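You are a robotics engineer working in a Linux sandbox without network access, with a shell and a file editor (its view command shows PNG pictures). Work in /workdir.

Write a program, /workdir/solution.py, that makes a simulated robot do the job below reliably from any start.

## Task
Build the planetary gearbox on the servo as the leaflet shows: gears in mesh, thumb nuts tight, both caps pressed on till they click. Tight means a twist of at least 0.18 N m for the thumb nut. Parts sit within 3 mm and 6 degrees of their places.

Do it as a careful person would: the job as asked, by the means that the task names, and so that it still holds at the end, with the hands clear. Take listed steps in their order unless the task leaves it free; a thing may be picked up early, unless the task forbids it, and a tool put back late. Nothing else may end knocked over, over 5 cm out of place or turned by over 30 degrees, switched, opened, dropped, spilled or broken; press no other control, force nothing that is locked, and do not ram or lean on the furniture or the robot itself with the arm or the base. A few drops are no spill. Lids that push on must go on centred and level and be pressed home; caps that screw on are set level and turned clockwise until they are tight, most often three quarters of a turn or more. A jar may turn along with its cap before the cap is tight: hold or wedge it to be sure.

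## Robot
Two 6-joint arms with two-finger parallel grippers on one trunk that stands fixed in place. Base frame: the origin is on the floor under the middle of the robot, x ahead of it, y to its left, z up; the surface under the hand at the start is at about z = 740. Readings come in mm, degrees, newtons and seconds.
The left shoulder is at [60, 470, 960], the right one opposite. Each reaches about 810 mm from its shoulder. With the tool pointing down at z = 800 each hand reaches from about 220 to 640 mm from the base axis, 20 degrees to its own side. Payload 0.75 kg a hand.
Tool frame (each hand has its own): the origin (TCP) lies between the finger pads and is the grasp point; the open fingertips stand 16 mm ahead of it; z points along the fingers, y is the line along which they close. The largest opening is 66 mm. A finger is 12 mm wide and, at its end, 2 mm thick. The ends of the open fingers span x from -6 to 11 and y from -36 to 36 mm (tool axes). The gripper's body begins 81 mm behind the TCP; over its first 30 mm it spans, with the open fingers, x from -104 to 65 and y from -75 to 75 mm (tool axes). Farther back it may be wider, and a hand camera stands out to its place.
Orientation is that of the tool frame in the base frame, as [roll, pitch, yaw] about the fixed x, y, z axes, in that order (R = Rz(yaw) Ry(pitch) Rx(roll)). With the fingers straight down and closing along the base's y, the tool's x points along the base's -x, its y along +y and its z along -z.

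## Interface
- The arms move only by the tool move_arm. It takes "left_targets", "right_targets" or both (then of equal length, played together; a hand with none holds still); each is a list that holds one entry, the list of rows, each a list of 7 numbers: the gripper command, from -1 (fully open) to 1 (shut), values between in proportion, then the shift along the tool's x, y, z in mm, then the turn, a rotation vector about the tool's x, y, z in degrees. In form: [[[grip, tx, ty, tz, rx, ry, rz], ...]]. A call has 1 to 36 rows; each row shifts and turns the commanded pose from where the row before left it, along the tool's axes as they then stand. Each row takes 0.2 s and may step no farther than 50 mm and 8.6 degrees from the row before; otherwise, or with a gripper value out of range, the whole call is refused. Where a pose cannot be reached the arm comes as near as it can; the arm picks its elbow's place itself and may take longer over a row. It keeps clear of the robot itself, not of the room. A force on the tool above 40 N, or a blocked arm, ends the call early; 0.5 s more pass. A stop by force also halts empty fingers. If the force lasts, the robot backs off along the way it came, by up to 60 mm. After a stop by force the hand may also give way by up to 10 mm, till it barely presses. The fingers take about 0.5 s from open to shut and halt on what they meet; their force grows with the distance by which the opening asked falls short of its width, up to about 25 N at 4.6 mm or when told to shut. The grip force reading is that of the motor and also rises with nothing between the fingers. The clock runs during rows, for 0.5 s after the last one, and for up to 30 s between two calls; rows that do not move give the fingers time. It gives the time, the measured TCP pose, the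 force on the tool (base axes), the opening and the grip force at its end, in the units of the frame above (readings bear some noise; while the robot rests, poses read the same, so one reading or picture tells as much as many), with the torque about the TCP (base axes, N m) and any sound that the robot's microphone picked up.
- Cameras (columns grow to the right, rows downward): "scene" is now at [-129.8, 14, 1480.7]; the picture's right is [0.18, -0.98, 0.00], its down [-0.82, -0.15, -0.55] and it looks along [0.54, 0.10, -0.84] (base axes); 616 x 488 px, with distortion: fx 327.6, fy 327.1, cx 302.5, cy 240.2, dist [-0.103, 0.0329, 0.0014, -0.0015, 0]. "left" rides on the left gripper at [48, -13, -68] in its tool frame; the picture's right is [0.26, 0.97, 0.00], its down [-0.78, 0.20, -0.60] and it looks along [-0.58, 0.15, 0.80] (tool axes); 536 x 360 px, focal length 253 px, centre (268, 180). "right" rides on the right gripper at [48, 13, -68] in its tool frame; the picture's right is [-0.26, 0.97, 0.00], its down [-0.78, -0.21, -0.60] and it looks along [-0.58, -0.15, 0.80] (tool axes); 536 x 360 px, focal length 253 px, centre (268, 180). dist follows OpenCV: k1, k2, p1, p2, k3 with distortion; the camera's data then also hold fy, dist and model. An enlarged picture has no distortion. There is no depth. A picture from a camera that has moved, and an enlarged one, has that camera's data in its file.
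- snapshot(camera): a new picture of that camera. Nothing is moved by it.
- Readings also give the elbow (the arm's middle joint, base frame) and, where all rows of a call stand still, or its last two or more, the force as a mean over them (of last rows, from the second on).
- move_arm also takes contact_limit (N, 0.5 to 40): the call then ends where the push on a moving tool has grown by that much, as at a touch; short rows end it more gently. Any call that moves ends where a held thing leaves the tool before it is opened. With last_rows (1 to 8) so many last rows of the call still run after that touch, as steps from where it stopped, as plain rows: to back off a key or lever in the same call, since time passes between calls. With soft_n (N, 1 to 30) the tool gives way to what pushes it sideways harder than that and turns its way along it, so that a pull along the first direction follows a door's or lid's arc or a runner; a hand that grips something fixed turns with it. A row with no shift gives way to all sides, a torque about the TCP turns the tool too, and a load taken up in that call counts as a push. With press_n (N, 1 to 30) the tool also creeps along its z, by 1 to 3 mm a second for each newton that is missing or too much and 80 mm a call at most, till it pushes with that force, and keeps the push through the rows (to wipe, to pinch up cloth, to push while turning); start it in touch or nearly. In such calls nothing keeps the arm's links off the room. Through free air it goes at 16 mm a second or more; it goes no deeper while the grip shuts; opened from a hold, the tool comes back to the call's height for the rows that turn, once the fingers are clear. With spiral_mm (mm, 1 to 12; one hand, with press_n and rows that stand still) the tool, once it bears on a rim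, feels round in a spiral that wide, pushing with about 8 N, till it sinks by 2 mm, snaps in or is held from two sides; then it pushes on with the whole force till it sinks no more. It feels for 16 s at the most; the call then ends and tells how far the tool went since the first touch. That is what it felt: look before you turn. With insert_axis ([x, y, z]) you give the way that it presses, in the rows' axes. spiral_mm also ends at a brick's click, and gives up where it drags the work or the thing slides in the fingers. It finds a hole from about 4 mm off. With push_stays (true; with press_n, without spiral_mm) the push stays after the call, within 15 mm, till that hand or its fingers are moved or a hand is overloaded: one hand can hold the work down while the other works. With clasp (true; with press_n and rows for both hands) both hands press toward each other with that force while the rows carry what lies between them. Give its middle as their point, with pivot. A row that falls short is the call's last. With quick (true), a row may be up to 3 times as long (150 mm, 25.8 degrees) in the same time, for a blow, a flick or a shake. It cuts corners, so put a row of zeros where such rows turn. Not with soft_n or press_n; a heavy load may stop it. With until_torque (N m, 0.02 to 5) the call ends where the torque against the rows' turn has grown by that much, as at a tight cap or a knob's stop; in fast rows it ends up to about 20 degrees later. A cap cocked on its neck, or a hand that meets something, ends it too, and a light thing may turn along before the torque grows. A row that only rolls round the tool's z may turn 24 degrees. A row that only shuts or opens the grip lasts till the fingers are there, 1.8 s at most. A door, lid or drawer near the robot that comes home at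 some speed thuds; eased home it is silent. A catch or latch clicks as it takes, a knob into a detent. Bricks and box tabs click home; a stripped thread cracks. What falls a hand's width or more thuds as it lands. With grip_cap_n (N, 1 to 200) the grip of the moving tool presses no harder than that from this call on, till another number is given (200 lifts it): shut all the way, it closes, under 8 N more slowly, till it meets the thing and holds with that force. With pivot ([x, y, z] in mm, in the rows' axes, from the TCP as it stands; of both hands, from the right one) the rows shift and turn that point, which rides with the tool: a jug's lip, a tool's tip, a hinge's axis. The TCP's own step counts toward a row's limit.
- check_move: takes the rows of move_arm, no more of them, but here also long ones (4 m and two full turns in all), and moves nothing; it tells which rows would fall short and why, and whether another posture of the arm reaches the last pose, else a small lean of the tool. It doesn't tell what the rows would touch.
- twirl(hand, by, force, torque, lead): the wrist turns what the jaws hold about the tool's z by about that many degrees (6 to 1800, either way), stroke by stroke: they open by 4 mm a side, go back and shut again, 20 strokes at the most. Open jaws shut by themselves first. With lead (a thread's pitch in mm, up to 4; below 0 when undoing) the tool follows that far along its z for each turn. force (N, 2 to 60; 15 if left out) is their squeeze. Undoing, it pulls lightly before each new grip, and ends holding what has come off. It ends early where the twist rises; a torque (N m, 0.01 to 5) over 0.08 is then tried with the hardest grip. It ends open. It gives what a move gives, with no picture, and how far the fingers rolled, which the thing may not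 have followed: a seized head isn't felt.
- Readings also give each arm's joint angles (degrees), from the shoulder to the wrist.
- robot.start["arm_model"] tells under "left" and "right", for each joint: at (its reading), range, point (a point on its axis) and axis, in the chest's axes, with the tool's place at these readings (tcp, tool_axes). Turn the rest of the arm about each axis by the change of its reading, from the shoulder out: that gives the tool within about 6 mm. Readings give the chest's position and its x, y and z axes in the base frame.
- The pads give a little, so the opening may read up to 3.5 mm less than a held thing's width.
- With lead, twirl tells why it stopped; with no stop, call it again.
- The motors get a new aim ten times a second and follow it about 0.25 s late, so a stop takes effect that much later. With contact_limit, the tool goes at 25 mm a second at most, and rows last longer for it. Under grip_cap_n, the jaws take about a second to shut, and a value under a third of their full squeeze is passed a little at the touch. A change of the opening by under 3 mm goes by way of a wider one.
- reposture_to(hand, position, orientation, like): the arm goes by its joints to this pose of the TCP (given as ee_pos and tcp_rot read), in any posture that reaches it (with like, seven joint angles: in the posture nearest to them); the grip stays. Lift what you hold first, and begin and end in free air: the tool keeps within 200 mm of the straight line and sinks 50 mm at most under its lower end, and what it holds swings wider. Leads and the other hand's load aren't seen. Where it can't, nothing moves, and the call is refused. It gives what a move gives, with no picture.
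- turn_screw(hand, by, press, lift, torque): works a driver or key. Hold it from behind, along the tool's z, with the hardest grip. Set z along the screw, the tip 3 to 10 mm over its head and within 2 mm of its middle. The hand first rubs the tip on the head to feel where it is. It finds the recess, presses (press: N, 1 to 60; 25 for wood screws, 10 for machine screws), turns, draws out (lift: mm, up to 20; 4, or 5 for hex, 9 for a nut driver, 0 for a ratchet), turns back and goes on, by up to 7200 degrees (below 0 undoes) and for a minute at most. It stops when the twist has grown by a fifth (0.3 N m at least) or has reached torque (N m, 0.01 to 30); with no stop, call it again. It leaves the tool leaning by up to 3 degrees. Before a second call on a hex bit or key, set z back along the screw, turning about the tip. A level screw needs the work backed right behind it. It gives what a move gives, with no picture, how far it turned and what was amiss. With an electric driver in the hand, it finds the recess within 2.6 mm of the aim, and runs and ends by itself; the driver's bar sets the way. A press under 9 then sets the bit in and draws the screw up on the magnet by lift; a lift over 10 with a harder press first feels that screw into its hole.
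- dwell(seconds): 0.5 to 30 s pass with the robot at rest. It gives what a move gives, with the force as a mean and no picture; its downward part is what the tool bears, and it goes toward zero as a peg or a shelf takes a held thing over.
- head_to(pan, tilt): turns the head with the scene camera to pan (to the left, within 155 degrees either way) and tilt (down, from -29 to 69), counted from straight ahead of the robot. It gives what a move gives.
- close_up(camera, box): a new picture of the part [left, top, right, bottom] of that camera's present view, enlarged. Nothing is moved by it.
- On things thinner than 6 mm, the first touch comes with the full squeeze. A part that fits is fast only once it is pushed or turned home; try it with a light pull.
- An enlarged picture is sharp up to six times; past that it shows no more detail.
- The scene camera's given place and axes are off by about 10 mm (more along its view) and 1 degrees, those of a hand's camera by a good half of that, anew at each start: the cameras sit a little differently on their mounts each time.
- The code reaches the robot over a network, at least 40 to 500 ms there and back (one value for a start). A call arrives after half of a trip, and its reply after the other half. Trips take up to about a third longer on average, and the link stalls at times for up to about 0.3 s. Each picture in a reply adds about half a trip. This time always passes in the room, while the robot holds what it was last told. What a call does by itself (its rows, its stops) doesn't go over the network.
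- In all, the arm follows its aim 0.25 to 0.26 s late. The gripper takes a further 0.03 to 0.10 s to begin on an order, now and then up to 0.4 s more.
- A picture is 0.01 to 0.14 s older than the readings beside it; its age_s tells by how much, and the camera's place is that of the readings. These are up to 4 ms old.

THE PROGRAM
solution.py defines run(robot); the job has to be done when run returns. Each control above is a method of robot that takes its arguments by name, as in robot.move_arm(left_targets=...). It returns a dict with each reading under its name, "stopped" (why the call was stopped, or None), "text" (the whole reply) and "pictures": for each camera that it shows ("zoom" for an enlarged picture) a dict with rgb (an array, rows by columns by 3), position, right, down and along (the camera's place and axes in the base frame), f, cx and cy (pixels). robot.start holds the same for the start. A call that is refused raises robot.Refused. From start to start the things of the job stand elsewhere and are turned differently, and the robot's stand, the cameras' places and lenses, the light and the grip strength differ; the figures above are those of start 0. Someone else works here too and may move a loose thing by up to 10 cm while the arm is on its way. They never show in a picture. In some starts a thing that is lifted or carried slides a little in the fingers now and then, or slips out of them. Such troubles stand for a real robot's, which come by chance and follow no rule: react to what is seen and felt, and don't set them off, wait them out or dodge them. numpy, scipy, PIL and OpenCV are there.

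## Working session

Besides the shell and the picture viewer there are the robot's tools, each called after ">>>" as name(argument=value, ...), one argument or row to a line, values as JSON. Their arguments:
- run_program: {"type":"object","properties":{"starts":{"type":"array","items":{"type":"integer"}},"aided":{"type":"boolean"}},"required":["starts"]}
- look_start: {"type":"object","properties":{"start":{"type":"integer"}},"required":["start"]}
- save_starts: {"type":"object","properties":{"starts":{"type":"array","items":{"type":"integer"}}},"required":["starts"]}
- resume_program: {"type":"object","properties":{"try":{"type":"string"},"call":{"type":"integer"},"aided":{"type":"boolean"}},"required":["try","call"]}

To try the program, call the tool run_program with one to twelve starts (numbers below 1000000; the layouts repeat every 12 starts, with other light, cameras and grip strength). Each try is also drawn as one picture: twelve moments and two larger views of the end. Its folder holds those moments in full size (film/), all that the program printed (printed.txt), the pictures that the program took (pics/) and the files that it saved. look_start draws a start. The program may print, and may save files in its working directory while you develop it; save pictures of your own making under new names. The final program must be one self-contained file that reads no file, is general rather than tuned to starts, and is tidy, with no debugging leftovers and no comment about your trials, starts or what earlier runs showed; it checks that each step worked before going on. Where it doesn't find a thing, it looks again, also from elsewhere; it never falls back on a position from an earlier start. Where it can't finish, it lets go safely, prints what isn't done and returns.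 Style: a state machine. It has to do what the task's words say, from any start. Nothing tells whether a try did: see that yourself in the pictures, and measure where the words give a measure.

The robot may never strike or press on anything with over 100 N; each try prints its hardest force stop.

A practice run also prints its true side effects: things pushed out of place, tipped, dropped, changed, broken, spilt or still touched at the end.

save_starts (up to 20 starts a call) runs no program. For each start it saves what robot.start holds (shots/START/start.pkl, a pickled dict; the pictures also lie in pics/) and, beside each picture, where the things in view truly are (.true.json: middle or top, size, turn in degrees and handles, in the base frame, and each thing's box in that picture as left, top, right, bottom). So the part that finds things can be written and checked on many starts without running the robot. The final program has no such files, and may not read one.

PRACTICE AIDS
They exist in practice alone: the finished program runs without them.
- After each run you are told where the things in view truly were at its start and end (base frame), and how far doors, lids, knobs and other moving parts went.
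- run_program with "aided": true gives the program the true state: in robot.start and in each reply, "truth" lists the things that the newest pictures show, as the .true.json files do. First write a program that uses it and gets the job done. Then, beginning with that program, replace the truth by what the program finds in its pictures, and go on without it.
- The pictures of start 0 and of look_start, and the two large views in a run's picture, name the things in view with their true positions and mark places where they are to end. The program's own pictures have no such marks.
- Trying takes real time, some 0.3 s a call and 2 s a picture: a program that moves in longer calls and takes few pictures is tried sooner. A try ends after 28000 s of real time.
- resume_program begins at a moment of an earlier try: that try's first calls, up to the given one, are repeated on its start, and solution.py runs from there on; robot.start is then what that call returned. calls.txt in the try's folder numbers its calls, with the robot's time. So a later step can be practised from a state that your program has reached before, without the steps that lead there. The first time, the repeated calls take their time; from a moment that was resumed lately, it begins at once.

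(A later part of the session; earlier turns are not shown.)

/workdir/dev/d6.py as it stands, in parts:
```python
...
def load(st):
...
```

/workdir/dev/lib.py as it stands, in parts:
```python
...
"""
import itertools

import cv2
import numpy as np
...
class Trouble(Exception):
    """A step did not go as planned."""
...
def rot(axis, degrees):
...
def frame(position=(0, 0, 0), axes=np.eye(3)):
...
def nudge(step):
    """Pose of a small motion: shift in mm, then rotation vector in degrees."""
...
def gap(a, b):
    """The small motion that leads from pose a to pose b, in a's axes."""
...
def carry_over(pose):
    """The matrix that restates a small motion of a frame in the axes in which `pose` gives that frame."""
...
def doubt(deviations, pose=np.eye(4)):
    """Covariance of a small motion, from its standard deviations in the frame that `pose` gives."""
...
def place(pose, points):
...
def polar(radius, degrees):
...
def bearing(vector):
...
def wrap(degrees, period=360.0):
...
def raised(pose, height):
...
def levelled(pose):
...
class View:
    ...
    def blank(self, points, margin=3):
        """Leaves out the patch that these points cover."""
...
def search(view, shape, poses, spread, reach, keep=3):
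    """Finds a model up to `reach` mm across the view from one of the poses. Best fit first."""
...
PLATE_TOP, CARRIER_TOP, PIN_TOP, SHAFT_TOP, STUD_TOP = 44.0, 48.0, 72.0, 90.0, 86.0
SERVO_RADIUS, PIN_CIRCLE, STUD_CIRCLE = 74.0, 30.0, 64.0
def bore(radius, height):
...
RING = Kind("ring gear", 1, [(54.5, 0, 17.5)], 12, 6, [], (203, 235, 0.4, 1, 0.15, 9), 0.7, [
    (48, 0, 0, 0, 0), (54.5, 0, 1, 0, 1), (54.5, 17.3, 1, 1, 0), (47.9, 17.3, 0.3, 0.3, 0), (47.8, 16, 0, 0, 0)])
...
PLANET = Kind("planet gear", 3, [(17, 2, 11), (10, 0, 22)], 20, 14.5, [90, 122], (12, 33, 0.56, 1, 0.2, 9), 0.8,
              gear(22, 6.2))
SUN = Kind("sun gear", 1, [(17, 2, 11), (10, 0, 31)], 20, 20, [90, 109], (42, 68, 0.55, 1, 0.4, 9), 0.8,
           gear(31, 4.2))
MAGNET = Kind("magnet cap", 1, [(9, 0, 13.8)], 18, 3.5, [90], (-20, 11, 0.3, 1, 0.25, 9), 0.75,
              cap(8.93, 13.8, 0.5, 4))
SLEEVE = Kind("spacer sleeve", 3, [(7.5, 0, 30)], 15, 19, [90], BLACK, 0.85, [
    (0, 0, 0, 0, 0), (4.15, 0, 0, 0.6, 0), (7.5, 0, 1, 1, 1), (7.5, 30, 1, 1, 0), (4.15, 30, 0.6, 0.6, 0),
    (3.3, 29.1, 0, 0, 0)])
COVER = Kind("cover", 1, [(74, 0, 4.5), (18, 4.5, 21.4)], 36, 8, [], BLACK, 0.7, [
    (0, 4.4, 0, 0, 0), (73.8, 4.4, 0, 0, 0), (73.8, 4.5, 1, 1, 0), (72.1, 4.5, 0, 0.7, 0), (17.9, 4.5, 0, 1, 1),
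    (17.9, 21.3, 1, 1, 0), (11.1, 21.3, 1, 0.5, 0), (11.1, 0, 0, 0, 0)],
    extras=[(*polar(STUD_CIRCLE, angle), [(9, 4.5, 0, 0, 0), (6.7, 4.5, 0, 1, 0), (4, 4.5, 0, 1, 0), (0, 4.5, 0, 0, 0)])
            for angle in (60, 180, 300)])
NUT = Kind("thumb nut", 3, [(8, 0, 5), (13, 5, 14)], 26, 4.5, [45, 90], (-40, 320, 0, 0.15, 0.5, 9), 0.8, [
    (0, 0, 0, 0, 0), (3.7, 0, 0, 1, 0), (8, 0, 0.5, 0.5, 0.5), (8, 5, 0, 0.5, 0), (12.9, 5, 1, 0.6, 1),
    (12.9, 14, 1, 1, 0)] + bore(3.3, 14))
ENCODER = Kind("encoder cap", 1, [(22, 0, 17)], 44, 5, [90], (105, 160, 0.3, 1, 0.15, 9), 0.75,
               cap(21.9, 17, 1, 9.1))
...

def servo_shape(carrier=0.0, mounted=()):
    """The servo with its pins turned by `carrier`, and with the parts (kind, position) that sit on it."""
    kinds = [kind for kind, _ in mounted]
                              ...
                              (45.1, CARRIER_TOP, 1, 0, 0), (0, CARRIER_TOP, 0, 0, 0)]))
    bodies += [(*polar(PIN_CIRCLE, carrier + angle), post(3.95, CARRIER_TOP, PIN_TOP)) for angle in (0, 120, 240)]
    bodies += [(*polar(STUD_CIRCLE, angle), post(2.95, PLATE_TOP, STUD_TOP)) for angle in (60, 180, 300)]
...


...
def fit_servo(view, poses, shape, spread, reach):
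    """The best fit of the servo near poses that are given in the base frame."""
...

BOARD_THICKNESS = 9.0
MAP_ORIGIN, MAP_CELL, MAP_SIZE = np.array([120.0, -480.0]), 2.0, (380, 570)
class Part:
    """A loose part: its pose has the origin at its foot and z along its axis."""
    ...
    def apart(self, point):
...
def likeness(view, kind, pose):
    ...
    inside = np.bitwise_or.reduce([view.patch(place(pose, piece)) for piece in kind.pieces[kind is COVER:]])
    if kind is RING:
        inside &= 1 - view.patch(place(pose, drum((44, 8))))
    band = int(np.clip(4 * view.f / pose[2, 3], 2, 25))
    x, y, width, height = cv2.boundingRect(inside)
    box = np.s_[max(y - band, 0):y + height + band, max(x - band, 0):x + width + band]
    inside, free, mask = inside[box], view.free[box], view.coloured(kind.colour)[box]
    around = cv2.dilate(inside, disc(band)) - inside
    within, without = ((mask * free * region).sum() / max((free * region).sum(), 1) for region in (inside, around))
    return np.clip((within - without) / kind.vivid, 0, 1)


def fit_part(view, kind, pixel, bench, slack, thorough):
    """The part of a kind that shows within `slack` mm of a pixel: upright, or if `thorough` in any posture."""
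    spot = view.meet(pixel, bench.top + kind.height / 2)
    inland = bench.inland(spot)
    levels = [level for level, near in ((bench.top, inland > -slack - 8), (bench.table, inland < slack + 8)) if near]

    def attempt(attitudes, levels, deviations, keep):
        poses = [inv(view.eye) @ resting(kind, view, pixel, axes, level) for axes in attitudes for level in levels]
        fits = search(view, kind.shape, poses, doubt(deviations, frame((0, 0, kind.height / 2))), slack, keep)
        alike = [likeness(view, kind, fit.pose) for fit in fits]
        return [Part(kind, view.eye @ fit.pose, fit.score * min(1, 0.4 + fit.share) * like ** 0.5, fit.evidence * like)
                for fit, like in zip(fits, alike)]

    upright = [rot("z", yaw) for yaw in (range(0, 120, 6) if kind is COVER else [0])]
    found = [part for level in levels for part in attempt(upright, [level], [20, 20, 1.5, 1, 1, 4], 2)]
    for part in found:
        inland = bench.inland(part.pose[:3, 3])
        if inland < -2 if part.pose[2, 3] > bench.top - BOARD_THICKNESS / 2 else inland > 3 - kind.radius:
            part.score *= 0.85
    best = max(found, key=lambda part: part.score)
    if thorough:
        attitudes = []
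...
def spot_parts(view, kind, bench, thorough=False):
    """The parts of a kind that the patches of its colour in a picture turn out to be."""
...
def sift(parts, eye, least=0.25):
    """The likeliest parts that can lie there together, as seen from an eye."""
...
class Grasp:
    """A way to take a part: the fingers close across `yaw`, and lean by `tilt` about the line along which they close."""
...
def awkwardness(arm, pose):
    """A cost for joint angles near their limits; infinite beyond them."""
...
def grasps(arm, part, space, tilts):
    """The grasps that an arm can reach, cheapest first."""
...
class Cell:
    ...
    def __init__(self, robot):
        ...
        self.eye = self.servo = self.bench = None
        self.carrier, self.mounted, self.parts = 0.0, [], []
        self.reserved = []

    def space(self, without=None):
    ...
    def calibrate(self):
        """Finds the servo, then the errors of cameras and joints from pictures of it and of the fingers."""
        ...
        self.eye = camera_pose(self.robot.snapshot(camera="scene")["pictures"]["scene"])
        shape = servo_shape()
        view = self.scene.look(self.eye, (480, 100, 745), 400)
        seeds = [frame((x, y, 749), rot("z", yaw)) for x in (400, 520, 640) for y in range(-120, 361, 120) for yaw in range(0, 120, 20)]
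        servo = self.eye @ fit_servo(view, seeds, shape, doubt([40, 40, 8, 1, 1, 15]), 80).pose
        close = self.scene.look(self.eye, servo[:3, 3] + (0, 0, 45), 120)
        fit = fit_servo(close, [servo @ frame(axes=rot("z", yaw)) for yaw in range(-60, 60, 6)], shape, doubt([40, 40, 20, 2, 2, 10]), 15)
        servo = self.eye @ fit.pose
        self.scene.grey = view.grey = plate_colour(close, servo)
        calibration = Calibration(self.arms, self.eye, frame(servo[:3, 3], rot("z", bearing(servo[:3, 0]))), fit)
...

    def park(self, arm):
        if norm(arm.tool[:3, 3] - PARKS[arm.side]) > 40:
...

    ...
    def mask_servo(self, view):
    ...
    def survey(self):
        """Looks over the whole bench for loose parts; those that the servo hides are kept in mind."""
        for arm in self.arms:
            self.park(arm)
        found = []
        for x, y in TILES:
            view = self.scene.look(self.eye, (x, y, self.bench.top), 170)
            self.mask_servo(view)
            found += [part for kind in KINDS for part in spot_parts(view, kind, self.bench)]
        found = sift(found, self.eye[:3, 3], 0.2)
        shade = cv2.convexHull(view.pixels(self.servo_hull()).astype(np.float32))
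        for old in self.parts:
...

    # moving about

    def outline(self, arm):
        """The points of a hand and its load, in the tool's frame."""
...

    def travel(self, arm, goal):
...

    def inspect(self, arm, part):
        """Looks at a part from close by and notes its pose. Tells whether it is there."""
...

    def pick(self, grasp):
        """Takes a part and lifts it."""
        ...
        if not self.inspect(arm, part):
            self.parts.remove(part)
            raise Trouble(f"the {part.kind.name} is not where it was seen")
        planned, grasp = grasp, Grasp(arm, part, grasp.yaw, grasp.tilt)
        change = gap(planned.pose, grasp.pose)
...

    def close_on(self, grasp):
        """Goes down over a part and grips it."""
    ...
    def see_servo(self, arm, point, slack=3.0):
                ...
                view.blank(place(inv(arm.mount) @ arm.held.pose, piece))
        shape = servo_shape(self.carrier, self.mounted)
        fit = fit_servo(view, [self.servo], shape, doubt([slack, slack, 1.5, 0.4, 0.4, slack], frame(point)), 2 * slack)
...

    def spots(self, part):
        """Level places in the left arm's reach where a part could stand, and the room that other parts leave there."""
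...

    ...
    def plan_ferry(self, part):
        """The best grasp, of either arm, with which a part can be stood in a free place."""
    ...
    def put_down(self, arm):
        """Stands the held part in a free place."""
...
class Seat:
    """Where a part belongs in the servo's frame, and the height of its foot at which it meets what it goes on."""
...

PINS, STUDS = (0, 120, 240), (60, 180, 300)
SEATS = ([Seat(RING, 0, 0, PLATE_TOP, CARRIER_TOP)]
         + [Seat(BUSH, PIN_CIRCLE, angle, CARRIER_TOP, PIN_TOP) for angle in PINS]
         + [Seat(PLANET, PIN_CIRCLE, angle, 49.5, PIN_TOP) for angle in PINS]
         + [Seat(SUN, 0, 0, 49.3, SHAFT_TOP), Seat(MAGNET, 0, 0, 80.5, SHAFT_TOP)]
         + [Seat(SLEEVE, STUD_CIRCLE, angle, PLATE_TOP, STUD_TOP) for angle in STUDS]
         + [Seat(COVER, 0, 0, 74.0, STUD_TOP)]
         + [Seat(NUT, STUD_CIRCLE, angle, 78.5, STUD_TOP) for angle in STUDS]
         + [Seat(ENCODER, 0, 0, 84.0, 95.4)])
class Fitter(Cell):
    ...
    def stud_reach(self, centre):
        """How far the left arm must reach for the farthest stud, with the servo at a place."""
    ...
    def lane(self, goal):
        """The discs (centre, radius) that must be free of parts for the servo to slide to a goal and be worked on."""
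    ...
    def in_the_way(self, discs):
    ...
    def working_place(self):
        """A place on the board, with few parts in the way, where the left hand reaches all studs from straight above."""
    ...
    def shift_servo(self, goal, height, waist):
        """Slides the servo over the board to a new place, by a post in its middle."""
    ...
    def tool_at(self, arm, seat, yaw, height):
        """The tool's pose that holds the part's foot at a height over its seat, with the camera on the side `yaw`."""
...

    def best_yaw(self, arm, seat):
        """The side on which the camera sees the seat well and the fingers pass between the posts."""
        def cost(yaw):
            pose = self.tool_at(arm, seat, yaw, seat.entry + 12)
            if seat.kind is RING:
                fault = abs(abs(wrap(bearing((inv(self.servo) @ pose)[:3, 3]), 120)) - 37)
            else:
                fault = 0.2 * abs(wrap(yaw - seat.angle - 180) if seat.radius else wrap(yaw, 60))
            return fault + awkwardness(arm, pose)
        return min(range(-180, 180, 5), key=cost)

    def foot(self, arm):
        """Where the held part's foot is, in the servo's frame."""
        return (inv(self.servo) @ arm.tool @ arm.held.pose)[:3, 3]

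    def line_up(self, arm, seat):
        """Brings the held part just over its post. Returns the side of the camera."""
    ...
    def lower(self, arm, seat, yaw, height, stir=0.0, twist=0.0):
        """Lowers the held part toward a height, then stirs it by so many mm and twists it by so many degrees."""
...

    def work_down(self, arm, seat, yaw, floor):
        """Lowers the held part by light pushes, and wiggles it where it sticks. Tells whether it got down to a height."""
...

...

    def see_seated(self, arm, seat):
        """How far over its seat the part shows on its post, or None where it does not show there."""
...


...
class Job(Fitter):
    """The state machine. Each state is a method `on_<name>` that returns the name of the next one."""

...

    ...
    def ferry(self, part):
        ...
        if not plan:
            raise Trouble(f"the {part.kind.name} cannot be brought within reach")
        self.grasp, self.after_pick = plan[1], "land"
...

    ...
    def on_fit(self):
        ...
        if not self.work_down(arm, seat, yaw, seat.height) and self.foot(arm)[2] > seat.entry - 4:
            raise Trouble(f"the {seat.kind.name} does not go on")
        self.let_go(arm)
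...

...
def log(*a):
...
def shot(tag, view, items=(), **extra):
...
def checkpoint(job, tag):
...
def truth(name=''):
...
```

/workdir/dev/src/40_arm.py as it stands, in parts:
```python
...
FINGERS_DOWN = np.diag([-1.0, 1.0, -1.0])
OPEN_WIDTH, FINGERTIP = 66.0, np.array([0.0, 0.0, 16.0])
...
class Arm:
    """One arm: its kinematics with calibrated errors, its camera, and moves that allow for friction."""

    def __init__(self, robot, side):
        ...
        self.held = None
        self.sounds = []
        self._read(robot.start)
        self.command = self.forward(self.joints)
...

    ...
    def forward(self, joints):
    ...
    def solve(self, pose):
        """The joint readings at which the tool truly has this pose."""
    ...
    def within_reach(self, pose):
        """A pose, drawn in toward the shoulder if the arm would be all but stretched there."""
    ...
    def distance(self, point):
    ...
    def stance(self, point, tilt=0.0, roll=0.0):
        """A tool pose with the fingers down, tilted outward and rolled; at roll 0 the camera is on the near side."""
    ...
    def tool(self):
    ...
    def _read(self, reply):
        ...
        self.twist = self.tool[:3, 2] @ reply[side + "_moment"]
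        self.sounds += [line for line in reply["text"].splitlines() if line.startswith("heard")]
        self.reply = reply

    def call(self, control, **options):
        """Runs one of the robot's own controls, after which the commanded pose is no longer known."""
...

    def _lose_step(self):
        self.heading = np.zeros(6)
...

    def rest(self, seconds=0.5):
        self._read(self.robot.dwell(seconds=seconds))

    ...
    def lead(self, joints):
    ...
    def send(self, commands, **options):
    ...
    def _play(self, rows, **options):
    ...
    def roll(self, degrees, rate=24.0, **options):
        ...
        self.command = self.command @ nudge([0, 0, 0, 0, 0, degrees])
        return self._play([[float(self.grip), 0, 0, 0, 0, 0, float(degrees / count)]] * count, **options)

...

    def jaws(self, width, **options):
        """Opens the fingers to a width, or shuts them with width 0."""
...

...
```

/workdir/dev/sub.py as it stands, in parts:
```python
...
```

```bash
cd /workdir/dev
python3 - <<'EOF'
from sub import *
# --- no carrier: the pins are fixed
sub('30','''def servo_shape(carrier=0.0, mounted=()):
    """The servo with its pins turned by `carrier`, and with the parts (kind, position) that sit on it."""''','''def servo_shape(mounted=()):
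    """The servo with the parts (kind, position) that sit on it."""''')
sub('30','carrier + angle','angle')
sub('80','self.carrier, self.mounted, self.parts = 0.0, [], []\n        self.reserved = []','self.mounted, self.parts, self.ghosts, self.reserved = [], [], [], []')
sub('80','servo_shape(self.carrier, self.mounted)','servo_shape(self.mounted)')
sub('85','servo_shape(self.carrier, self.mounted)','servo_shape(self.mounted)')
sub('00','import itertools\n','import itertools\nimport re\n')
sub('40','''        self.sounds += [line for line in reply["text"].splitlines() if line.startswith("heard")]
''','''        for sound in re.findall("snap|click|pop", "".join(re.findall("heard:.*", reply["text"]))):
            self.clicked = sound != "pop"
''')
sub('40','        self.sounds = []\n','        self.clicked = False\n')
cut('40','    def call(self','    def _lose_step','')
cut('40','    def rest(self','    # moves','')
sub('40','''    def jaws(self''','''    def relax(self):
        """Takes all push out of the joints, leaving the tool where it is."""
        self.heading = np.zeros(6)
        self.send([self.forward(self.joints + self.lead(self.joints))])

    def jaws(self''')
sub('40','''        return self._play([[float(self.grip), 0, 0, 0, 0, 0, float(degrees / count)]] * count, **options)''',
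'''        return self._play([[float(self.grip), 0, 0, 0, 0, 0, float(degrees / count)]] * count, **options)''')

# --- the servo is looked for again in every survey
sub('80','''        shape = servo_shape()
        view = self.scene.look(self.eye, (480, 100, 745), 400)
        seeds = [frame((x, y, 749), rot("z", yaw)) for x in (400, 520, 640) for y in range(-120, 361, 120) for yaw in range(0, 120, 20)]
        servo = self.eye @ fit_servo(view, seeds, shape, doubt([40, 40, 8, 1, 1, 15]), 80).pose
        close = self.scene.look(self.eye, servo[:3, 3] + (0, 0, 45), 120)
        fit = fit_servo(close, [servo @ frame(axes=rot("z", yaw)) for yaw in range(-60, 60, 6)], shape, doubt([40, 40, 20, 2, 2, 10]), 15)
        servo = self.eye @ fit.pose
''','''        shape = servo_shape()
        view, close, fit = self.find_servo(TABLE_HEIGHT + BOARD_THICKNESS, 20)
        servo = self.eye @ fit.pose
''')
sub('80','''    def park(self, arm):''','''    def find_servo(self, height, slack):
        """Searches the bench for the servo with the scene camera. Returns a wide view, a close one and the fit in that."""
        shape, turns = servo_shape(self.mounted), range(-180, 180, 6) if self.mounted else range(-60, 60, 6)
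        view = self.scene.look(self.eye, (480, 100, height), 400)
        seeds = [frame((x, y, height), rot("z", yaw)) for x in (400, 520, 640) for y in range(-120, 361, 120) for yaw in range(0, 120, 20)]
        servo = self.eye @ fit_servo(view, seeds, shape, doubt([40, 40, 0.4 * slack, 1, 1, 15]), 80).pose
        close = self.scene.look(self.eye, servo[:3, 3] + (0, 0, 45), 120)
        fit = fit_servo(close, [servo @ frame(axes=rot("z", yaw)) for yaw in turns], shape,
                        doubt([40, 40, slack, 0.1 * slack, 0.1 * slack, 10]), 15)
        log("find servo", fit.score, fit.share, (self.eye @ fit.pose)[:3, 3], bearing((self.eye @ fit.pose)[:3, 0]))  #D
        if fit.score < 0.3:
            raise Trouble("the servo is not to be seen")
        return view, close, fit

    def track_servo(self):
        """Notes where the servo stands, if it has been moved."""
        view = self.scene.look(self.eye, self.servo[:3, 3] + (0, 0, 45), 120)
        fit = fit_servo(view, [self.servo], servo_shape(self.mounted), doubt([5, 5, 2, 0.5, 0.5, 3]), 5)
        log("track servo", fit.score, fit.share, gap(self.servo, self.eye @ fit.pose))  #D
        if fit.score < 0.45 or norm(gap(self.servo, self.eye @ fit.pose)[:2]) > 5:
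            servo = self.eye @ self.find_servo(self.bench.top, 2)[2].pose
            yaw = bearing(self.servo[:3, 0]) + wrap(bearing(servo[:3, 0]) - bearing(self.servo[:3, 0]), 120)
            self.servo = frame((*servo[:2, 3], self.bench.top), rot("z", yaw))

    def park(self, arm):''')
sub('80','shape, turns = servo_shape(self.mounted), range(-180, 180, 6) if self.mounted else range(-60, 60, 6)','shape = servo_shape(self.mounted)')
sub('80','for yaw in turns], shape,','for yaw in range(-60, 60, 6)], shape,')
sub('60','BOARD_THICKNESS = 9.0','TABLE_HEIGHT, BOARD_THICKNESS = 740.0, 9.0')
sub('80','''            self.park(arm)
        found = []
''','''            self.park(arm)
        self.track_servo()
        found = []
''')
sub('80','''        found = sift(found, self.eye[:3, 3], 0.2)
''','''        found = sift(self.discount(found), self.eye[:3, 3], 0.2)
''')
sub('80','''    # moving about
''','''    def discount(self, parts):
        """Lowers the score of parts that a closer look has failed to find before."""
        for part in parts:
            part.score *= 0.6 ** sum(ghost.kind is part.kind and ghost.apart(part.middle) < 12 for ghost in self.ghosts)
        return parts

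    def sweep(self, kind):
        """Looks for a part from elsewhere, with the hands' cameras. Tells whether one was found."""
        behind = self.servo[:3, 3] + (110, 0, 0)
        for point in [behind] + [np.array([x, y, self.bench.top]) for x in (320, 500, 660) for y in (420, 220, 20, -180)]:
            arm = min(self.arms, key=lambda arm: arm.distance(point))
            stand = point + np.r_[polar(-max(90, arm.distance(point) - 560), bearing(point - arm.shoulder)), 190]
            self.travel(arm, arm.stance(stand, 10))
            view = arm.look()
            self.mask_servo(view)
            known = [part for part in self.parts if part.kind is not kind]
            found = [part for part in sift(known + self.discount(spot_parts(view, kind, self.bench, True)), view.eye[:3, 3], 0.35) if part.kind is kind]
            shot("sweep", view, [(kind.shape, inv(view.eye) @ part.pose) for part in found])  #D
            if found:
                self.parts += found
                return True
        return False

    # moving about
''')
sub('80','''            self.parts.remove(part)
            raise Trouble(f"the {part.kind.name} is not where it was seen")''','''            self.parts.remove(part)
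            self.ghosts.append(part)
            raise Trouble(f"the {part.kind.name} is not where it was seen")''')
cut('80','        if kind is RING:\n            fits = search','    def spots','''        if kind is RING:
            spread, slides = doubt([1.5, 0.5, 0.7, 0.7, 2, 2], grip), [0]
        else:
            spread, slides = doubt([2, 0.5, 2, 1, 3, 3], grip), [-3, 0, 3]
        fit = search(view, kind.shape, [prior @ frame((0, 0, slide)) for slide in slides], spread, 6)[0]
        if fit.score < 0.62:
            slips = [grip @ nudge([0, 0, slide, 0, swing, 0]) @ inv(grip) for slide in range(-3, 13, 3) for swing in range(-40, 41, 8)]
            fit = max(fit, search(view, kind.shape, [prior @ slip for slip in slips], spread, 10, 6)[0], key=lambda fit: fit.evidence)
        shot("load", view, [(kind.shape, fit.pose)], kind=kind.name, prior=prior, mount=arm.mount, width=arm.width)  #D
        log("load", fit.score, fit.share, "shift", carry_over(inv(grip)) @ gap(prior, fit.pose), "pose", (arm.mount @ fit.pose)[:3, 2:].T.ravel())  #D
        if fit.score < 0.4:
            raise Trouble(f"the {kind.name} does not show in the fingers")
        load.pose = arm.mount @ fit.pose

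    def see_servo(self, arm, point, slack=3.0):
        """Measures the servo's pose as this hand's camera sees it near a point of it."""
        view = arm.look(place(self.servo, np.multiply(point, [0.5, 0.5, 0]) + [0, 0, 60]), 70)
        if arm.held:
            for piece in arm.held.kind.pieces[arm.held.kind is COVER:] if arm.held.kind is not RING else ():
                view.blank(place(inv(arm.mount) @ arm.held.pose, piece))
        shape, spread = servo_shape(self.mounted), doubt([slack, slack, 1, 0.4, 0.4, slack / 2], frame(point))
        fit = fit_servo(view, [self.servo], shape, spread, 2 * slack)
        if fit.score < 0.5:
            turned = [self.servo @ frame(axes=rot("z", yaw)) for yaw in range(-24, 25, 4)]
            fit = max(fit, fit_servo(view, turned, shape, 4 * spread, 25), key=lambda fit: fit.evidence)
        shot("servo", view, [(shape, fit.pose)], prior=self.servo, mounted=[(k.name, p) for k, p in self.mounted])  #D
        log("servo", fit.score, fit.share, "shift", carry_over(frame(-np.array(point))) @ gap(self.servo, view.eye @ fit.pose))  #D
        if fit.score < 0.36:
            raise Trouble("the servo is not where it was")
        self.servo = levelled(view.eye @ fit.pose @ frame(point)) @ frame(-np.array(point))

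''')

cut('85','    def best_yaw','    def foot','''    def best_yaw(self, arm, seat):
        """The side on which the camera sees the seat well and the fingers pass between the posts."""
        def cost(yaw):
            pose = self.tool_at(arm, seat, yaw, seat.entry + 12)
            if seat.kind is RING:
                fault = abs(abs(wrap(bearing((inv(self.servo) @ pose)[:3, 3]), 120)) - 37)
            elif seat.kind is NUT:
                fault = 0.05 * abs(wrap(yaw - seat.angle)) + 0.2 * max(0, 80 - arm.solve(pose)[5])
            else:
                fault = 0.2 * abs(wrap(yaw - seat.angle - 180 * (seat.kind is not SLEEVE)) if seat.radius else wrap(yaw, 60))
            return fault + awkwardness(arm, pose)
        return min(range(-180, 180, 5), key=cost)

''')
cut('85','    def work_down','    def see_seated','''    def work_down(self, arm, seat, yaw):
        """Lowers the held part by light pushes, and wiggles it where it sticks, till it is down or will go no farther."""
        stuck = 0
        for _ in range(24):
            before = self.foot(arm)[2]
            if before < seat.height + (1.7 if stuck else 0.5) or arm.clicked or stuck > 3:
                return
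            aim = max(before - (6 if stuck else 9), seat.height - 3.5)
            self.lower(arm, seat, yaw, aim, 1.2 * stuck, 8 * stuck * (seat.kind in (PLANET, SUN)))
            stuck = stuck + 1 if self.foot(arm)[2] > aim + 2.5 and (not stuck or self.foot(arm)[2] > before - 2) else 0

    def let_go(self, arm, width):
        arm.jaws(width + 8)
        arm.held = None
        arm.move(arm.within_reach(raised(arm.tool, 40)), step=10)

    def retake(self, arm, seat, height):
        """Grips a part that has stayed at a height on its post, with the hand turned as it is."""
        part = Part(seat.kind, self.servo @ frame(seat.point(height)))
        grasp = Grasp(arm, part, bearing((arm.tool[:3, :3] @ FINGERS_DOWN)[:, 0]), 0)
        arm.jaws(grasp.opening)
        self.close_on(grasp)

    def press_cap(self, arm, seat, height):
        """Pushes a cap home with the shut fingertips, ever harder till it clicks."""
        touch = arm.stance(place(self.servo, seat.point(height + seat.kind.height)) + FINGERTIP) @ frame((-3, 0, 0))
        arm.grip = 1
        self.travel(arm, raised(touch, 22))
        arm.move(raised(touch, 4), step=6)
        arm.settle(raised(touch, 4), 1.2, 2)
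        arm.move(raised(touch, -2), step=2)
        for newtons in range(8, 33, 6):
            if not arm.press(newtons) or arm.clicked:
                break
            log("press", newtons, arm.force, gap(touch, arm.tool))  #D
        arm.relax()
        arm.move(arm.within_reach(raised(touch, 34)), step=10)

    def regrip_nut(self, arm, seat, height, roll):
        """Lets go of the nut on its stud, rolls the hand back to a joint angle and grips it anew, centred by a look."""
        arm.relax()
        arm.jaws(NUT.waist + 10)
        arm.held = None
        arm.roll(arm.joints[5] - roll)
        prior = self.servo @ frame(seat.point(height))
        view = arm.look(place(prior, (0, 0, 7)), 35)
        fit = search(view, NUT.shape, [inv(view.eye) @ prior], doubt([4, 4, 0.6, 0.3, 0.3, 1]), 6)[0]
        shot("nut", view, [(NUT.shape, fit.pose)])  #D
        nut = (view.eye @ fit.pose)[:3, 3]
        log("nut", height, fit.score, nut - prior[:3, 3], truth("servo"), [t for t in truth("nut") if norm(np.subtract(t[1], nut)) < 25])  #D
        if fit.score < 0.4:
            raise Trouble("the thumb nut does not show on its stud")
        self.servo = frame((nut - prior[:3, 3]) * (1, 1, 0)) @ self.servo
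        level = rot("z", bearing((arm.tool[:3, :3] @ FINGERS_DOWN)[:, 0])) @ FINGERS_DOWN
        arm.settle(frame(nut + FINGERTIP + (0, 0, 4), level) @ frame((-0.4, 0, 0)), 1.0, 1.3, 4)
        arm.jaws(0)
        if abs(arm.width - NUT.waist) > 5:
            raise Trouble("the fingers missed the thumb nut")

    def run_down(self, arm, seat, height):
        """Turns the gripped nut down its stud, stroke by stroke. Tells whether it met its seat."""
        for _ in range(11):
            start = arm.joints[5]
            free = arm.roll(start + ROLL_RANGE, 24 if height > seat.height + 1.4 else 10, until_torque=0.12)
            log("stroke", free, start - arm.joints[5], arm.twist, arm.force, arm.width)  #D
            height = max(height - NUT_PITCH * (start - arm.joints[5]) / 360, seat.height)
            if not free and height < seat.height + 1.5:
                return True
            self.regrip_nut(arm, seat, height, ROLL_RANGE)
        return False

    def tighten(self, arm, seat):
        """Twists the seated nut with the hardest grip till the fingers slip. Returns the twist that it bore."""
        twists = []
        for roll in (20, 100, -60, 60):
            self.regrip_nut(arm, seat, seat.height, roll)
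            readings = []
            for _ in range(3):
                arm.roll(11, 3)
                readings.append(-arm.twist - IDLE_TWIST)
            twists.append(np.median(readings))
            log("tighten", np.array(readings), arm.force, arm.width)  #D
            if len(twists) > 1 and max(twists) > TIGHT:
                break
        arm.relax()
        return max(twists)

''')
sub('85','PINS, STUDS = (0','NUT_PITCH, ROLL_RANGE = 1.0, 160.0\nTIGHT, IDLE_TWIST = 0.18, 0.03    # N m: what a nut must bear, and what the wrist reads when it turns freely\nPINS, STUDS = (0')
sub('85','Seat(NUT, STUD_CIRCLE, angle, 78.5, STUD_TOP)','Seat(NUT, STUD_CIRCLE, angle, 78.5, STUD_TOP)')
EOF
cat > src/90_job.py <<'EOF'
# ---------------------------------------------------------------- the job

class Job(Fitter):
    """The state machine. Each state is a method `on_<name>` that returns the name of the next one."""

    def __init__(self, robot):
        super().__init__(robot)
        self.todo = list(SEATS)
        self.faults = []
        self.home = self.goal = self.grasp = self.after_pick = self.yaw = self.height = None
        self.setbacks = self.retries = self.picks = 0

    def run(self, state="calibrate"):
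        while state != "end":
            checkpoint(self, state)  #D
            try:
                state = getattr(self, "on_" + state)()
            except Rethink as news:
                log("rethink", news)  #D
                state = "decide"
            except (Trouble, self.robot.Refused) as trouble:
                log("TROUBLE", trouble)  #D
                self.setbacks += 1
                if state == "give_up":
                    break
                state = "recover" if self.setbacks < 7 else "give_up"
                if state == "give_up":
                    self.faults.append(str(trouble))
        for fault in self.faults + [f"a {seat.kind.name} is not fitted" for seat in self.todo]:
            print("Not done:", fault)

    @property
    def seat(self):
        return self.todo[0]

    def on_calibrate(self):
        self.calibrate()
        self.home = self.servo[:3, 3]
        return "survey"

    def on_survey(self):
        self.survey()
        return "decide"

    def on_decide(self):
        if not self.todo:
            return "finish"
        kind = self.seat.kind
        self.goal = self.servo_goal()
        self.reserved = [] if self.goal is None else self.lane(self.goal)
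        for arm in self.arms:
            if arm.held:
                ready = arm is self.left and arm.held.kind is kind and arm.held.pose[2, 2] < -0.96
                return "line_up" if ready and self.goal is None and self.setbacks % 3 else "land"
        if self.goal is not None:
            blockers = self.in_the_way(self.reserved)
            return self.ferry(blockers[0]) if blockers else "shift"
        parts = sorted((part for part in self.parts if part.kind is kind), key=lambda part: -part.score)
        parts = parts[:sum(seat.kind is kind for seat in self.todo)]
        if not parts:
            return "search"
        direct = [grasp for part in parts for grasp in grasps(self.left, part, self.space(part), [0])[:1]]
        if direct and min(grasp.cost for grasp in direct) < 25:
            self.grasp, self.after_pick = min(direct, key=lambda grasp: grasp.cost - 10 * grasp.part.score), "line_up"
            return "pick"
        spots, rooms = self.spots(parts[0])
        if rooms.min(axis=0).max() < 16:
            spot = spots[np.argmin((rooms < 20).sum(axis=0) + 0.002 * norm(spots - parts[0].middle, axis=1))]
            self.reserved = [(spot, kind.radius + 20)]
            return self.ferry([part for part in self.in_the_way(self.reserved) if part is not parts[0]][0])
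        return self.ferry(parts[0])

    def servo_goal(self):
        """Where the servo has to be slid before the next seat is filled, or None. For the last one it goes back home."""
        foot = self.servo[:3, 3]
        if self.seat.kind is not ENCODER:
            return self.working_place() if self.stud_reach(foot) > 586 else None
        inward = np.r_[(self.left.shoulder - self.home)[:2], 0] / self.left.distance(self.home)
        goal = self.home + inward * max(0, self.left.distance(self.home) - 572)
        return goal if norm((goal - foot)[:2]) > 14 else None

    def ferry(self, part):
        plan = self.plan_ferry(part)
        if not plan:
            raise Trouble(f"the {part.kind.name} cannot be brought within reach")
        self.grasp, self.after_pick = plan[1], "land"
        return "pick"

    def on_search(self):
        self.survey()
        if not any(part.kind is self.seat.kind for part in self.parts) and not self.sweep(self.seat.kind):
            raise Trouble(f"no {self.seat.kind.name} is to be seen")
        return "decide"

    def on_shift(self):
        covered = any(kind is COVER for kind, _ in self.mounted)
        self.shift_servo(self.goal, *((98, COVER.waist) if covered else (80, 8)))
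        return "survey"

    def on_pick(self):
        log("grasp", self.grasp.arm.side, self.grasp.part.kind.name, self.grasp.part.middle, self.grasp.yaw, self.grasp.tilt, self.grasp.cost, self.after_pick)  #D
        self.picks += 1
        if self.picks > 30:
            raise Trouble(f"the {self.grasp.part.kind.name} cannot be taken in a useful way")
        self.pick(self.grasp)
        return self.after_pick

    def on_land(self):
        self.put_down(self.left if self.left.held else self.right)
        return "decide"

    def on_line_up(self):
        self.left.clicked = False
        self.yaw = self.line_up(self.left, self.seat)
        return "start_nut" if self.seat.kind is NUT else "lower"

    def on_lower(self):
        arm, seat = self.left, self.seat
        self.work_down(arm, seat, self.yaw)
        if self.foot(arm)[2] > seat.entry - 4:
            raise Trouble(f"the {seat.kind.name} does not go on")
        self.let_go(arm, seat.kind.waist)
        return "check"

    def on_start_nut(self):
        arm, seat = self.left, self.seat
        self.lower(arm, seat, self.yaw, seat.entry - 3)
        self.lower(arm, seat, self.yaw, seat.entry - 3, 1.2)
        self.height = seat.entry - 1.5
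        return "screw"

    def on_screw(self):
        arm, seat = self.left, self.seat
        self.twist = self.tighten(arm, seat) if self.run_down(arm, seat, self.height) else 0
        self.let_go(arm, NUT.waist)
        return "check"

    def on_check(self):
        arm, seat = self.left, self.seat
        rise = self.see_seated(arm, seat)
        log(truth("servo"), truth(seat.kind.name))  #D
        if rise is None:
            raise Trouble(f"the {seat.kind.name} is not on its post")
        self.height = seat.height + rise
        capped = seat.kind in (MAGNET, ENCODER)
        if rise > 2 and not (capped and arm.clicked) or capped and not arm.clicked or seat.kind is NUT and self.twist < TIGHT:
            self.retries += 1
            if self.retries < 4:
                return "press" if capped and rise < 7 else "retake"
            self.faults.append(f"a {seat.kind.name} may not be home")
        self.mounted.append((seat.kind, seat.point()))
        self.todo.pop(0)
        self.setbacks = self.retries = self.picks = 0
        return "decide"

    def on_retake(self):
        self.retake(self.left, self.seat, self.height)
        return "screw" if self.seat.kind is NUT else "lower"

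    def on_press(self):
        self.press_cap(self.left, self.seat, self.height)
        return "check"

    def on_recover(self):
        """Gets both hands clear, keeping hold of a part that is still in the fingers."""
        if self.bench is None:
            return "calibrate"
        for arm in self.arms:
            self.withdraw(arm)
        return "survey"

    def on_finish(self):
        for arm in self.arms:
            self.park(arm)
        return "end"

    def on_give_up(self):
        for arm in self.arms if self.bench else ():
            self.withdraw(arm)
            if arm.held:
                self.put_down(arm)
            self.park(arm)
        return "end"


def run(robot):
    Job(robot).run()
EOF
python3 - <<'EOF'
from sub import *
sub('80','''    def inspect(self, arm, part):''','''    def withdraw(self, arm):
        """Lifts a hand clear of things, and notes whether its load is still there."""
        if arm.held and abs(arm.width - arm.held.width) > 6:
            arm.held = None
        if not arm.held and arm.width < OPEN_WIDTH - 10:
            arm.jaws(arm.width + 8)
        arm.relax()
        low = place(arm.tool, self.outline(arm))[:, 2].min()
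        top = self.bench.top + (112 if norm(arm.tool[:2, 3] - self.servo[:2, 3]) < 100 else 45)
        if low < top:
            arm.move(arm.within_reach(raised(arm.tool, top - low)), step=8)

    def inspect(self, arm, part):''')
sub('90','self.setbacks = self.retries = self.picks = 0\n\n    def run','self.setbacks = self.retries = self.picks = self.twist = 0\n\n    def run')
EOF
python3 build.py debug
```

```text
debug 1958 lines
```

>>> run_program(
  starts=[12,13,15,20],
  aided=true,
)

```text
start 12: the program ran to its end; ended at 1376 s after 844 calls; force stops 1, the hardest at 40 N; side effects: none; picture: runs/021_start12/film.png
truly, at the start (base frame, mm): gearbox servo middle [540.0, 120.0, 794.0], turned -90.0 degrees; ring gear middle [594.0, 287.0, 758.0], turned -74.0 degrees; flanged bush middle [575.0, 384.0, 760.0], turned 61.0 degrees; planet gear middle [661.0, 434.0, 760.0], turned 39.0 degrees; flanged bush middle [401.0, 37.0, 760.0], turned 143.0 degrees; planet gear middle [503.0, 389.0, 760.0], turned -86.0 degrees; flanged bush middle [419.0, 191.0, 760.0], turned 179.0 degrees; planet gear middle [301.0, 177.0, 751.0], turned 35.0 degrees; sun gear middle [331.0, 268.0, 755.0], turned 149.0 degrees; spacer sleeve middle [334.0, -185.0, 755.0], turned -152.0 degrees; spacer sleeve middle [324.0, 46.0, 755.0], turned 76.0 degrees; spacer sleeve middle [405.0, -172.0, 764.0], turned -119.0 degrees; gearbox cover middle [609.0, -134.0, 760.0], turned -93.0 degrees; magnet cap middle [355.0, 209.0, 747.0], turned -4.0 degrees; thumb nut middle [481.0, 308.0, 756.0], turned 139.0 degrees; thumb nut middle [348.0, -45.0, 747.0], turned 89.0 degrees
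truly, at the end (base frame, mm): gearbox servo middle [462.0, 210.0, 794.0], turned -97.0 degrees; ring gear middle [462.0, 211.0, 802.0], turned -66.0 degrees; flanged bush middle [450.0, 237.0, 808.0], turned -175.0 degrees; planet gear middle [444.0, 185.0, 809.0], turned 156.0 degrees; flanged bush middle [491.0, 206.0, 808.0], turned -158.0 degrees; planet gear middle [449.0, 237.0, 809.0], turned 35.0 degrees; flanged bush middle [444.0, 186.0, 808.0], turned -144.0 degrees; planet gear middle [491.0, 205.0, 809.0], turned 82.0 degrees; sun gear middle [462.0, 210.0, 813.0], turned 122.0 degrees; spacer sleeve middle [398.0, 218.0, 808.0], turned -83.0 degrees; spacer sleeve middle [487.0, 151.0, 808.0], turned 65.0 degrees; gearbox cover middle [461.0, 209.0, 834.0], turned -97.0 degrees; magnet cap middle [462.0, 210.0, 836.0], turned -30.0 degrees; thumb nut middle [398.0, 218.0, 834.0], turned -104.0 degrees; thumb nut middle [500.0, 261.0, 834.0], turned 173.0 degrees; thumb nut middle [543.0, 120.0, 756.0], turned 161.0 degrees
Not done: the left arm was stopped on its way
Not done: a thumb nut is not fitted
Not done: a encoder cap is not fitted

start 13: the program ran to its end; ended at 3163 s after 1753 calls; force stops 0; side effects: none; picture: runs/021_start13/film.png
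truly, at the start (base frame, mm): gearbox servo middle [550.0, 120.0, 794.0], turned -88.0 degrees; ring gear middle [613.0, 290.0, 758.0], turned -88.0 degrees; flanged bush middle [650.0, 62.0, 760.0], turned -20.0 degrees; planet gear middle [661.0, 121.0, 760.0], turned 75.0 degrees; flanged bush middle [521.0, 391.0, 760.0], turned -155.0 degrees; planet gear middle [524.0, 301.0, 760.0], turned 173.0 degrees; flanged bush middle [414.0, 167.0, 760.0], turned 44.0 degrees; planet gear middle [279.0, 234.0, 751.0], turned 69.0 degrees; sun gear middle [337.0, 65.0, 755.0], turned 112.0 degrees; spacer sleeve middle [499.0, -121.0, 764.0], turned -79.0 degrees; spacer sleeve middle [542.0, -188.0, 764.0], turned -125.0 degrees; spacer sleeve middle [268.0, 33.0, 755.0], turned -91.0 degrees; gearbox cover middle [610.0, -66.0, 760.0], turned -88.0 degrees; magnet cap middle [351.0, 438.0, 747.0], turned 27.0 degrees; thumb nut middle [415.0, 0.0, 756.0], turned -25.0 degrees; thumb nut middle [368.0, 244.0, 747.0], turned 134.0 degrees
truly, at the end (base frame, mm): gearbox servo middle [525.0, 154.0, 794.0], turned -94.0 degrees; ring gear middle [526.0, 154.0, 802.0], turned -94.0 degrees; flanged bush middle [508.0, 129.0, 808.0], turned -132.0 degrees; planet gear middle [508.0, 129.0, 809.0], turned -72.0 degrees; flanged bush middle [555.0, 152.0, 808.0], turned -148.0 degrees; planet gear middle [555.0, 153.0, 809.0], turned -178.0 degrees; flanged bush middle [511.0, 180.0, 808.0], turned 121.0 degrees; planet gear middle [511.0, 180.0, 809.0], turned -119.0 degrees; sun gear middle [525.0, 154.0, 813.0], turned 103.0 degrees; spacer sleeve middle [554.0, 96.0, 808.0], turned 154.0 degrees; spacer sleeve middle [462.0, 158.0, 808.0], turned -43.0 degrees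; spacer sleeve middle [561.0, 207.0, 808.0], turned -44.0 degrees; gearbox cover middle [525.0, 153.0, 834.0], turned 27.0 degrees; magnet cap middle [525.0, 154.0, 836.0], turned -29.0 degrees; thumb nut middle [461.0, 158.0, 834.0], turned 29.0 degrees; thumb nut middle [554.0, 96.0, 834.0], turned -112.0 degrees

start 15: the program ran to its end; ended at 402 s after 303 calls; force stops 0; side effects: none; picture: runs/021_start15/film.png
truly, at the start (base frame, mm): gearbox servo middle [501.0, 115.0, 794.0], turned 8.0 degrees; ring gear middle [533.0, 299.0, 758.0], turned -131.0 degrees; flanged bush middle [284.0, 306.0, 751.0], turned 44.0 degrees; planet gear middle [607.0, 429.0, 760.0], turned -47.0 degrees; flanged bush middle [324.0, 143.0, 751.0], turned -53.0 degrees; planet gear middle [656.0, 160.0, 760.0], turned -117.0 degrees; flanged bush middle [407.0, 392.0, 760.0], turned 160.0 degrees; planet gear middle [757.0, 404.0, 751.0], turned 73.0 degrees; sun gear middle [422.0, 311.0, 764.0], turned 111.0 degrees; spacer sleeve middle [343.0, 306.0, 755.0], turned -160.0 degrees; spacer sleeve middle [617.0, 65.0, 764.0], turned -152.0 degrees; spacer sleeve middle [547.0, -172.0, 764.0], turned -32.0 degrees; gearbox cover middle [605.0, -64.0, 760.0], turned -8.0 degrees; magnet cap middle [510.0, 429.0, 756.0], turned 0.0 degrees; thumb nut middle [346.0, 235.0, 747.0], turned 28.0 degrees; thumb nut middle [605.0, -180.0, 756.0], turned -18.0 degrees
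truly, at the end (base frame, mm): gearbox servo middle [466.0, 149.0, 794.0], turned 9.0 degrees; ring gear middle [466.0, 150.0, 802.0], turned -135.0 degrees; flanged bush middle [494.0, 138.0, 808.0], turned 59.0 degrees; planet gear middle [461.0, 179.0, 809.0], turned -16.0 degrees; flanged bush middle [461.0, 179.0, 808.0], turned 74.0 degrees; planet gear middle [656.0, 161.0, 760.0], turned -117.0 degrees; flanged bush middle [443.0, 131.0, 808.0], turned 32.0 degrees; planet gear middle [838.0, 403.0, 751.0], turned 74.0 degrees; sun gear middle [422.0, 312.0, 764.0], turned 111.0 degrees; spacer sleeve middle [343.0, 306.0, 755.0], turned -160.0 degrees; spacer sleeve middle [617.0, 66.0, 764.0], turned -152.0 degrees; spacer sleeve middle [548.0, -171.0, 764.0], turned -32.0 degrees; gearbox cover middle [605.0, -63.0, 760.0], turned -8.0 degrees; magnet cap middle [510.0, 430.0, 756.0], turned 0.0 degrees; thumb nut middle [346.0, 235.0, 747.0], turned 28.0 degrees; thumb nut middle [606.0, -179.0, 756.0], turned -18.0 degrees
Not done: the planet gear cannot be brought within reach
Not done: a planet gear is not fitted
Not done: a planet gear is not fitted
Not done: a sun gear is not fitted
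Not done: a magnet cap is not fitted
Not done: a spacer sleeve is not fitted
Not done: a spacer sleeve is not fitted
Not done: a spacer sleeve is not fitted
Not done: a cover is not fitted
Not done: a thumb nut is not fitted
Not done: a thumb nut is not fitted
Not done: a thumb nut is not fitted
Not done: a encoder cap is not fitted

start 20: the program ran to its end; ended at 1389 s after 892 calls; force stops 0; side effects: none; picture: runs/021_start20/film.png
truly, at the start (base frame, mm): gearbox servo middle [540.0, 120.0, 794.0], turned -90.0 degrees; ring gear middle [608.0, 288.0, 758.0], turned -90.0 degrees; flanged bush middle [429.0, -38.0, 760.0], turned -156.0 degrees; planet gear middle [319.0, 307.0, 751.0], turned 124.0 degrees; flanged bush middle [285.0, 154.0, 751.0], turned -152.0 degrees; planet gear middle [695.0, 447.0, 751.0], turned -100.0 degrees; flanged bush middle [386.0, 290.0, 751.0], turned -107.0 degrees; planet gear middle [632.0, 433.0, 760.0], turned 108.0 degrees; sun gear middle [429.0, 105.0, 764.0], turned 122.0 degrees; spacer sleeve middle [387.0, 215.0, 755.0], turned 5.0 degrees; spacer sleeve middle [647.0, 125.0, 764.0], turned 48.0 degrees; spacer sleeve middle [376.0, -25.0, 755.0], turned 54.0 degrees; gearbox cover middle [595.0, -67.0, 760.0], turned -90.0 degrees; magnet cap middle [575.0, 397.0, 756.0], turned -64.0 degrees; thumb nut middle [432.0, 43.0, 756.0], turned 102.0 degrees; thumb nut middle [346.0, 103.0, 747.0], turned -115.0 degrees
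truly, at the end (base frame, mm): gearbox servo middle [470.0, 174.0, 794.0], turned -99.0 degrees; ring gear middle [469.0, 174.0, 802.0], turned -91.0 degrees; flanged bush middle [452.0, 151.0, 808.0], turned 172.0 degrees; planet gear middle [500.0, 170.0, 809.0], turned 147.0 degrees; flanged bush middle [459.0, 202.0, 808.0], turned 8.0 degrees; planet gear middle [452.0, 151.0, 809.0], turned -93.0 degrees; flanged bush middle [500.0, 170.0, 808.0], turned -93.0 degrees; planet gear middle [459.0, 202.0, 809.0], turned 119.0 degrees; sun gear middle [470.0, 174.0, 813.0], turned 62.0 degrees; spacer sleeve middle [510.0, 224.0, 808.0], turned -84.0 degrees; spacer sleeve middle [493.0, 115.0, 808.0], turned -103.0 degrees; spacer sleeve middle [407.0, 184.0, 808.0], turned 102.0 degrees; gearbox cover middle [470.0, 175.0, 834.0], turned 21.0 degrees; magnet cap middle [470.0, 174.0, 836.0], turned -124.0 degrees; thumb nut middle [510.0, 224.0, 834.0], turned -146.0 degrees; thumb nut middle [522.0, 232.0, 756.0], turned -175.0 degrees
Not done: the thumb nut cannot be brought within reach
Not done: a thumb nut is not fitted
Not done: a encoder cap is not fitted
```

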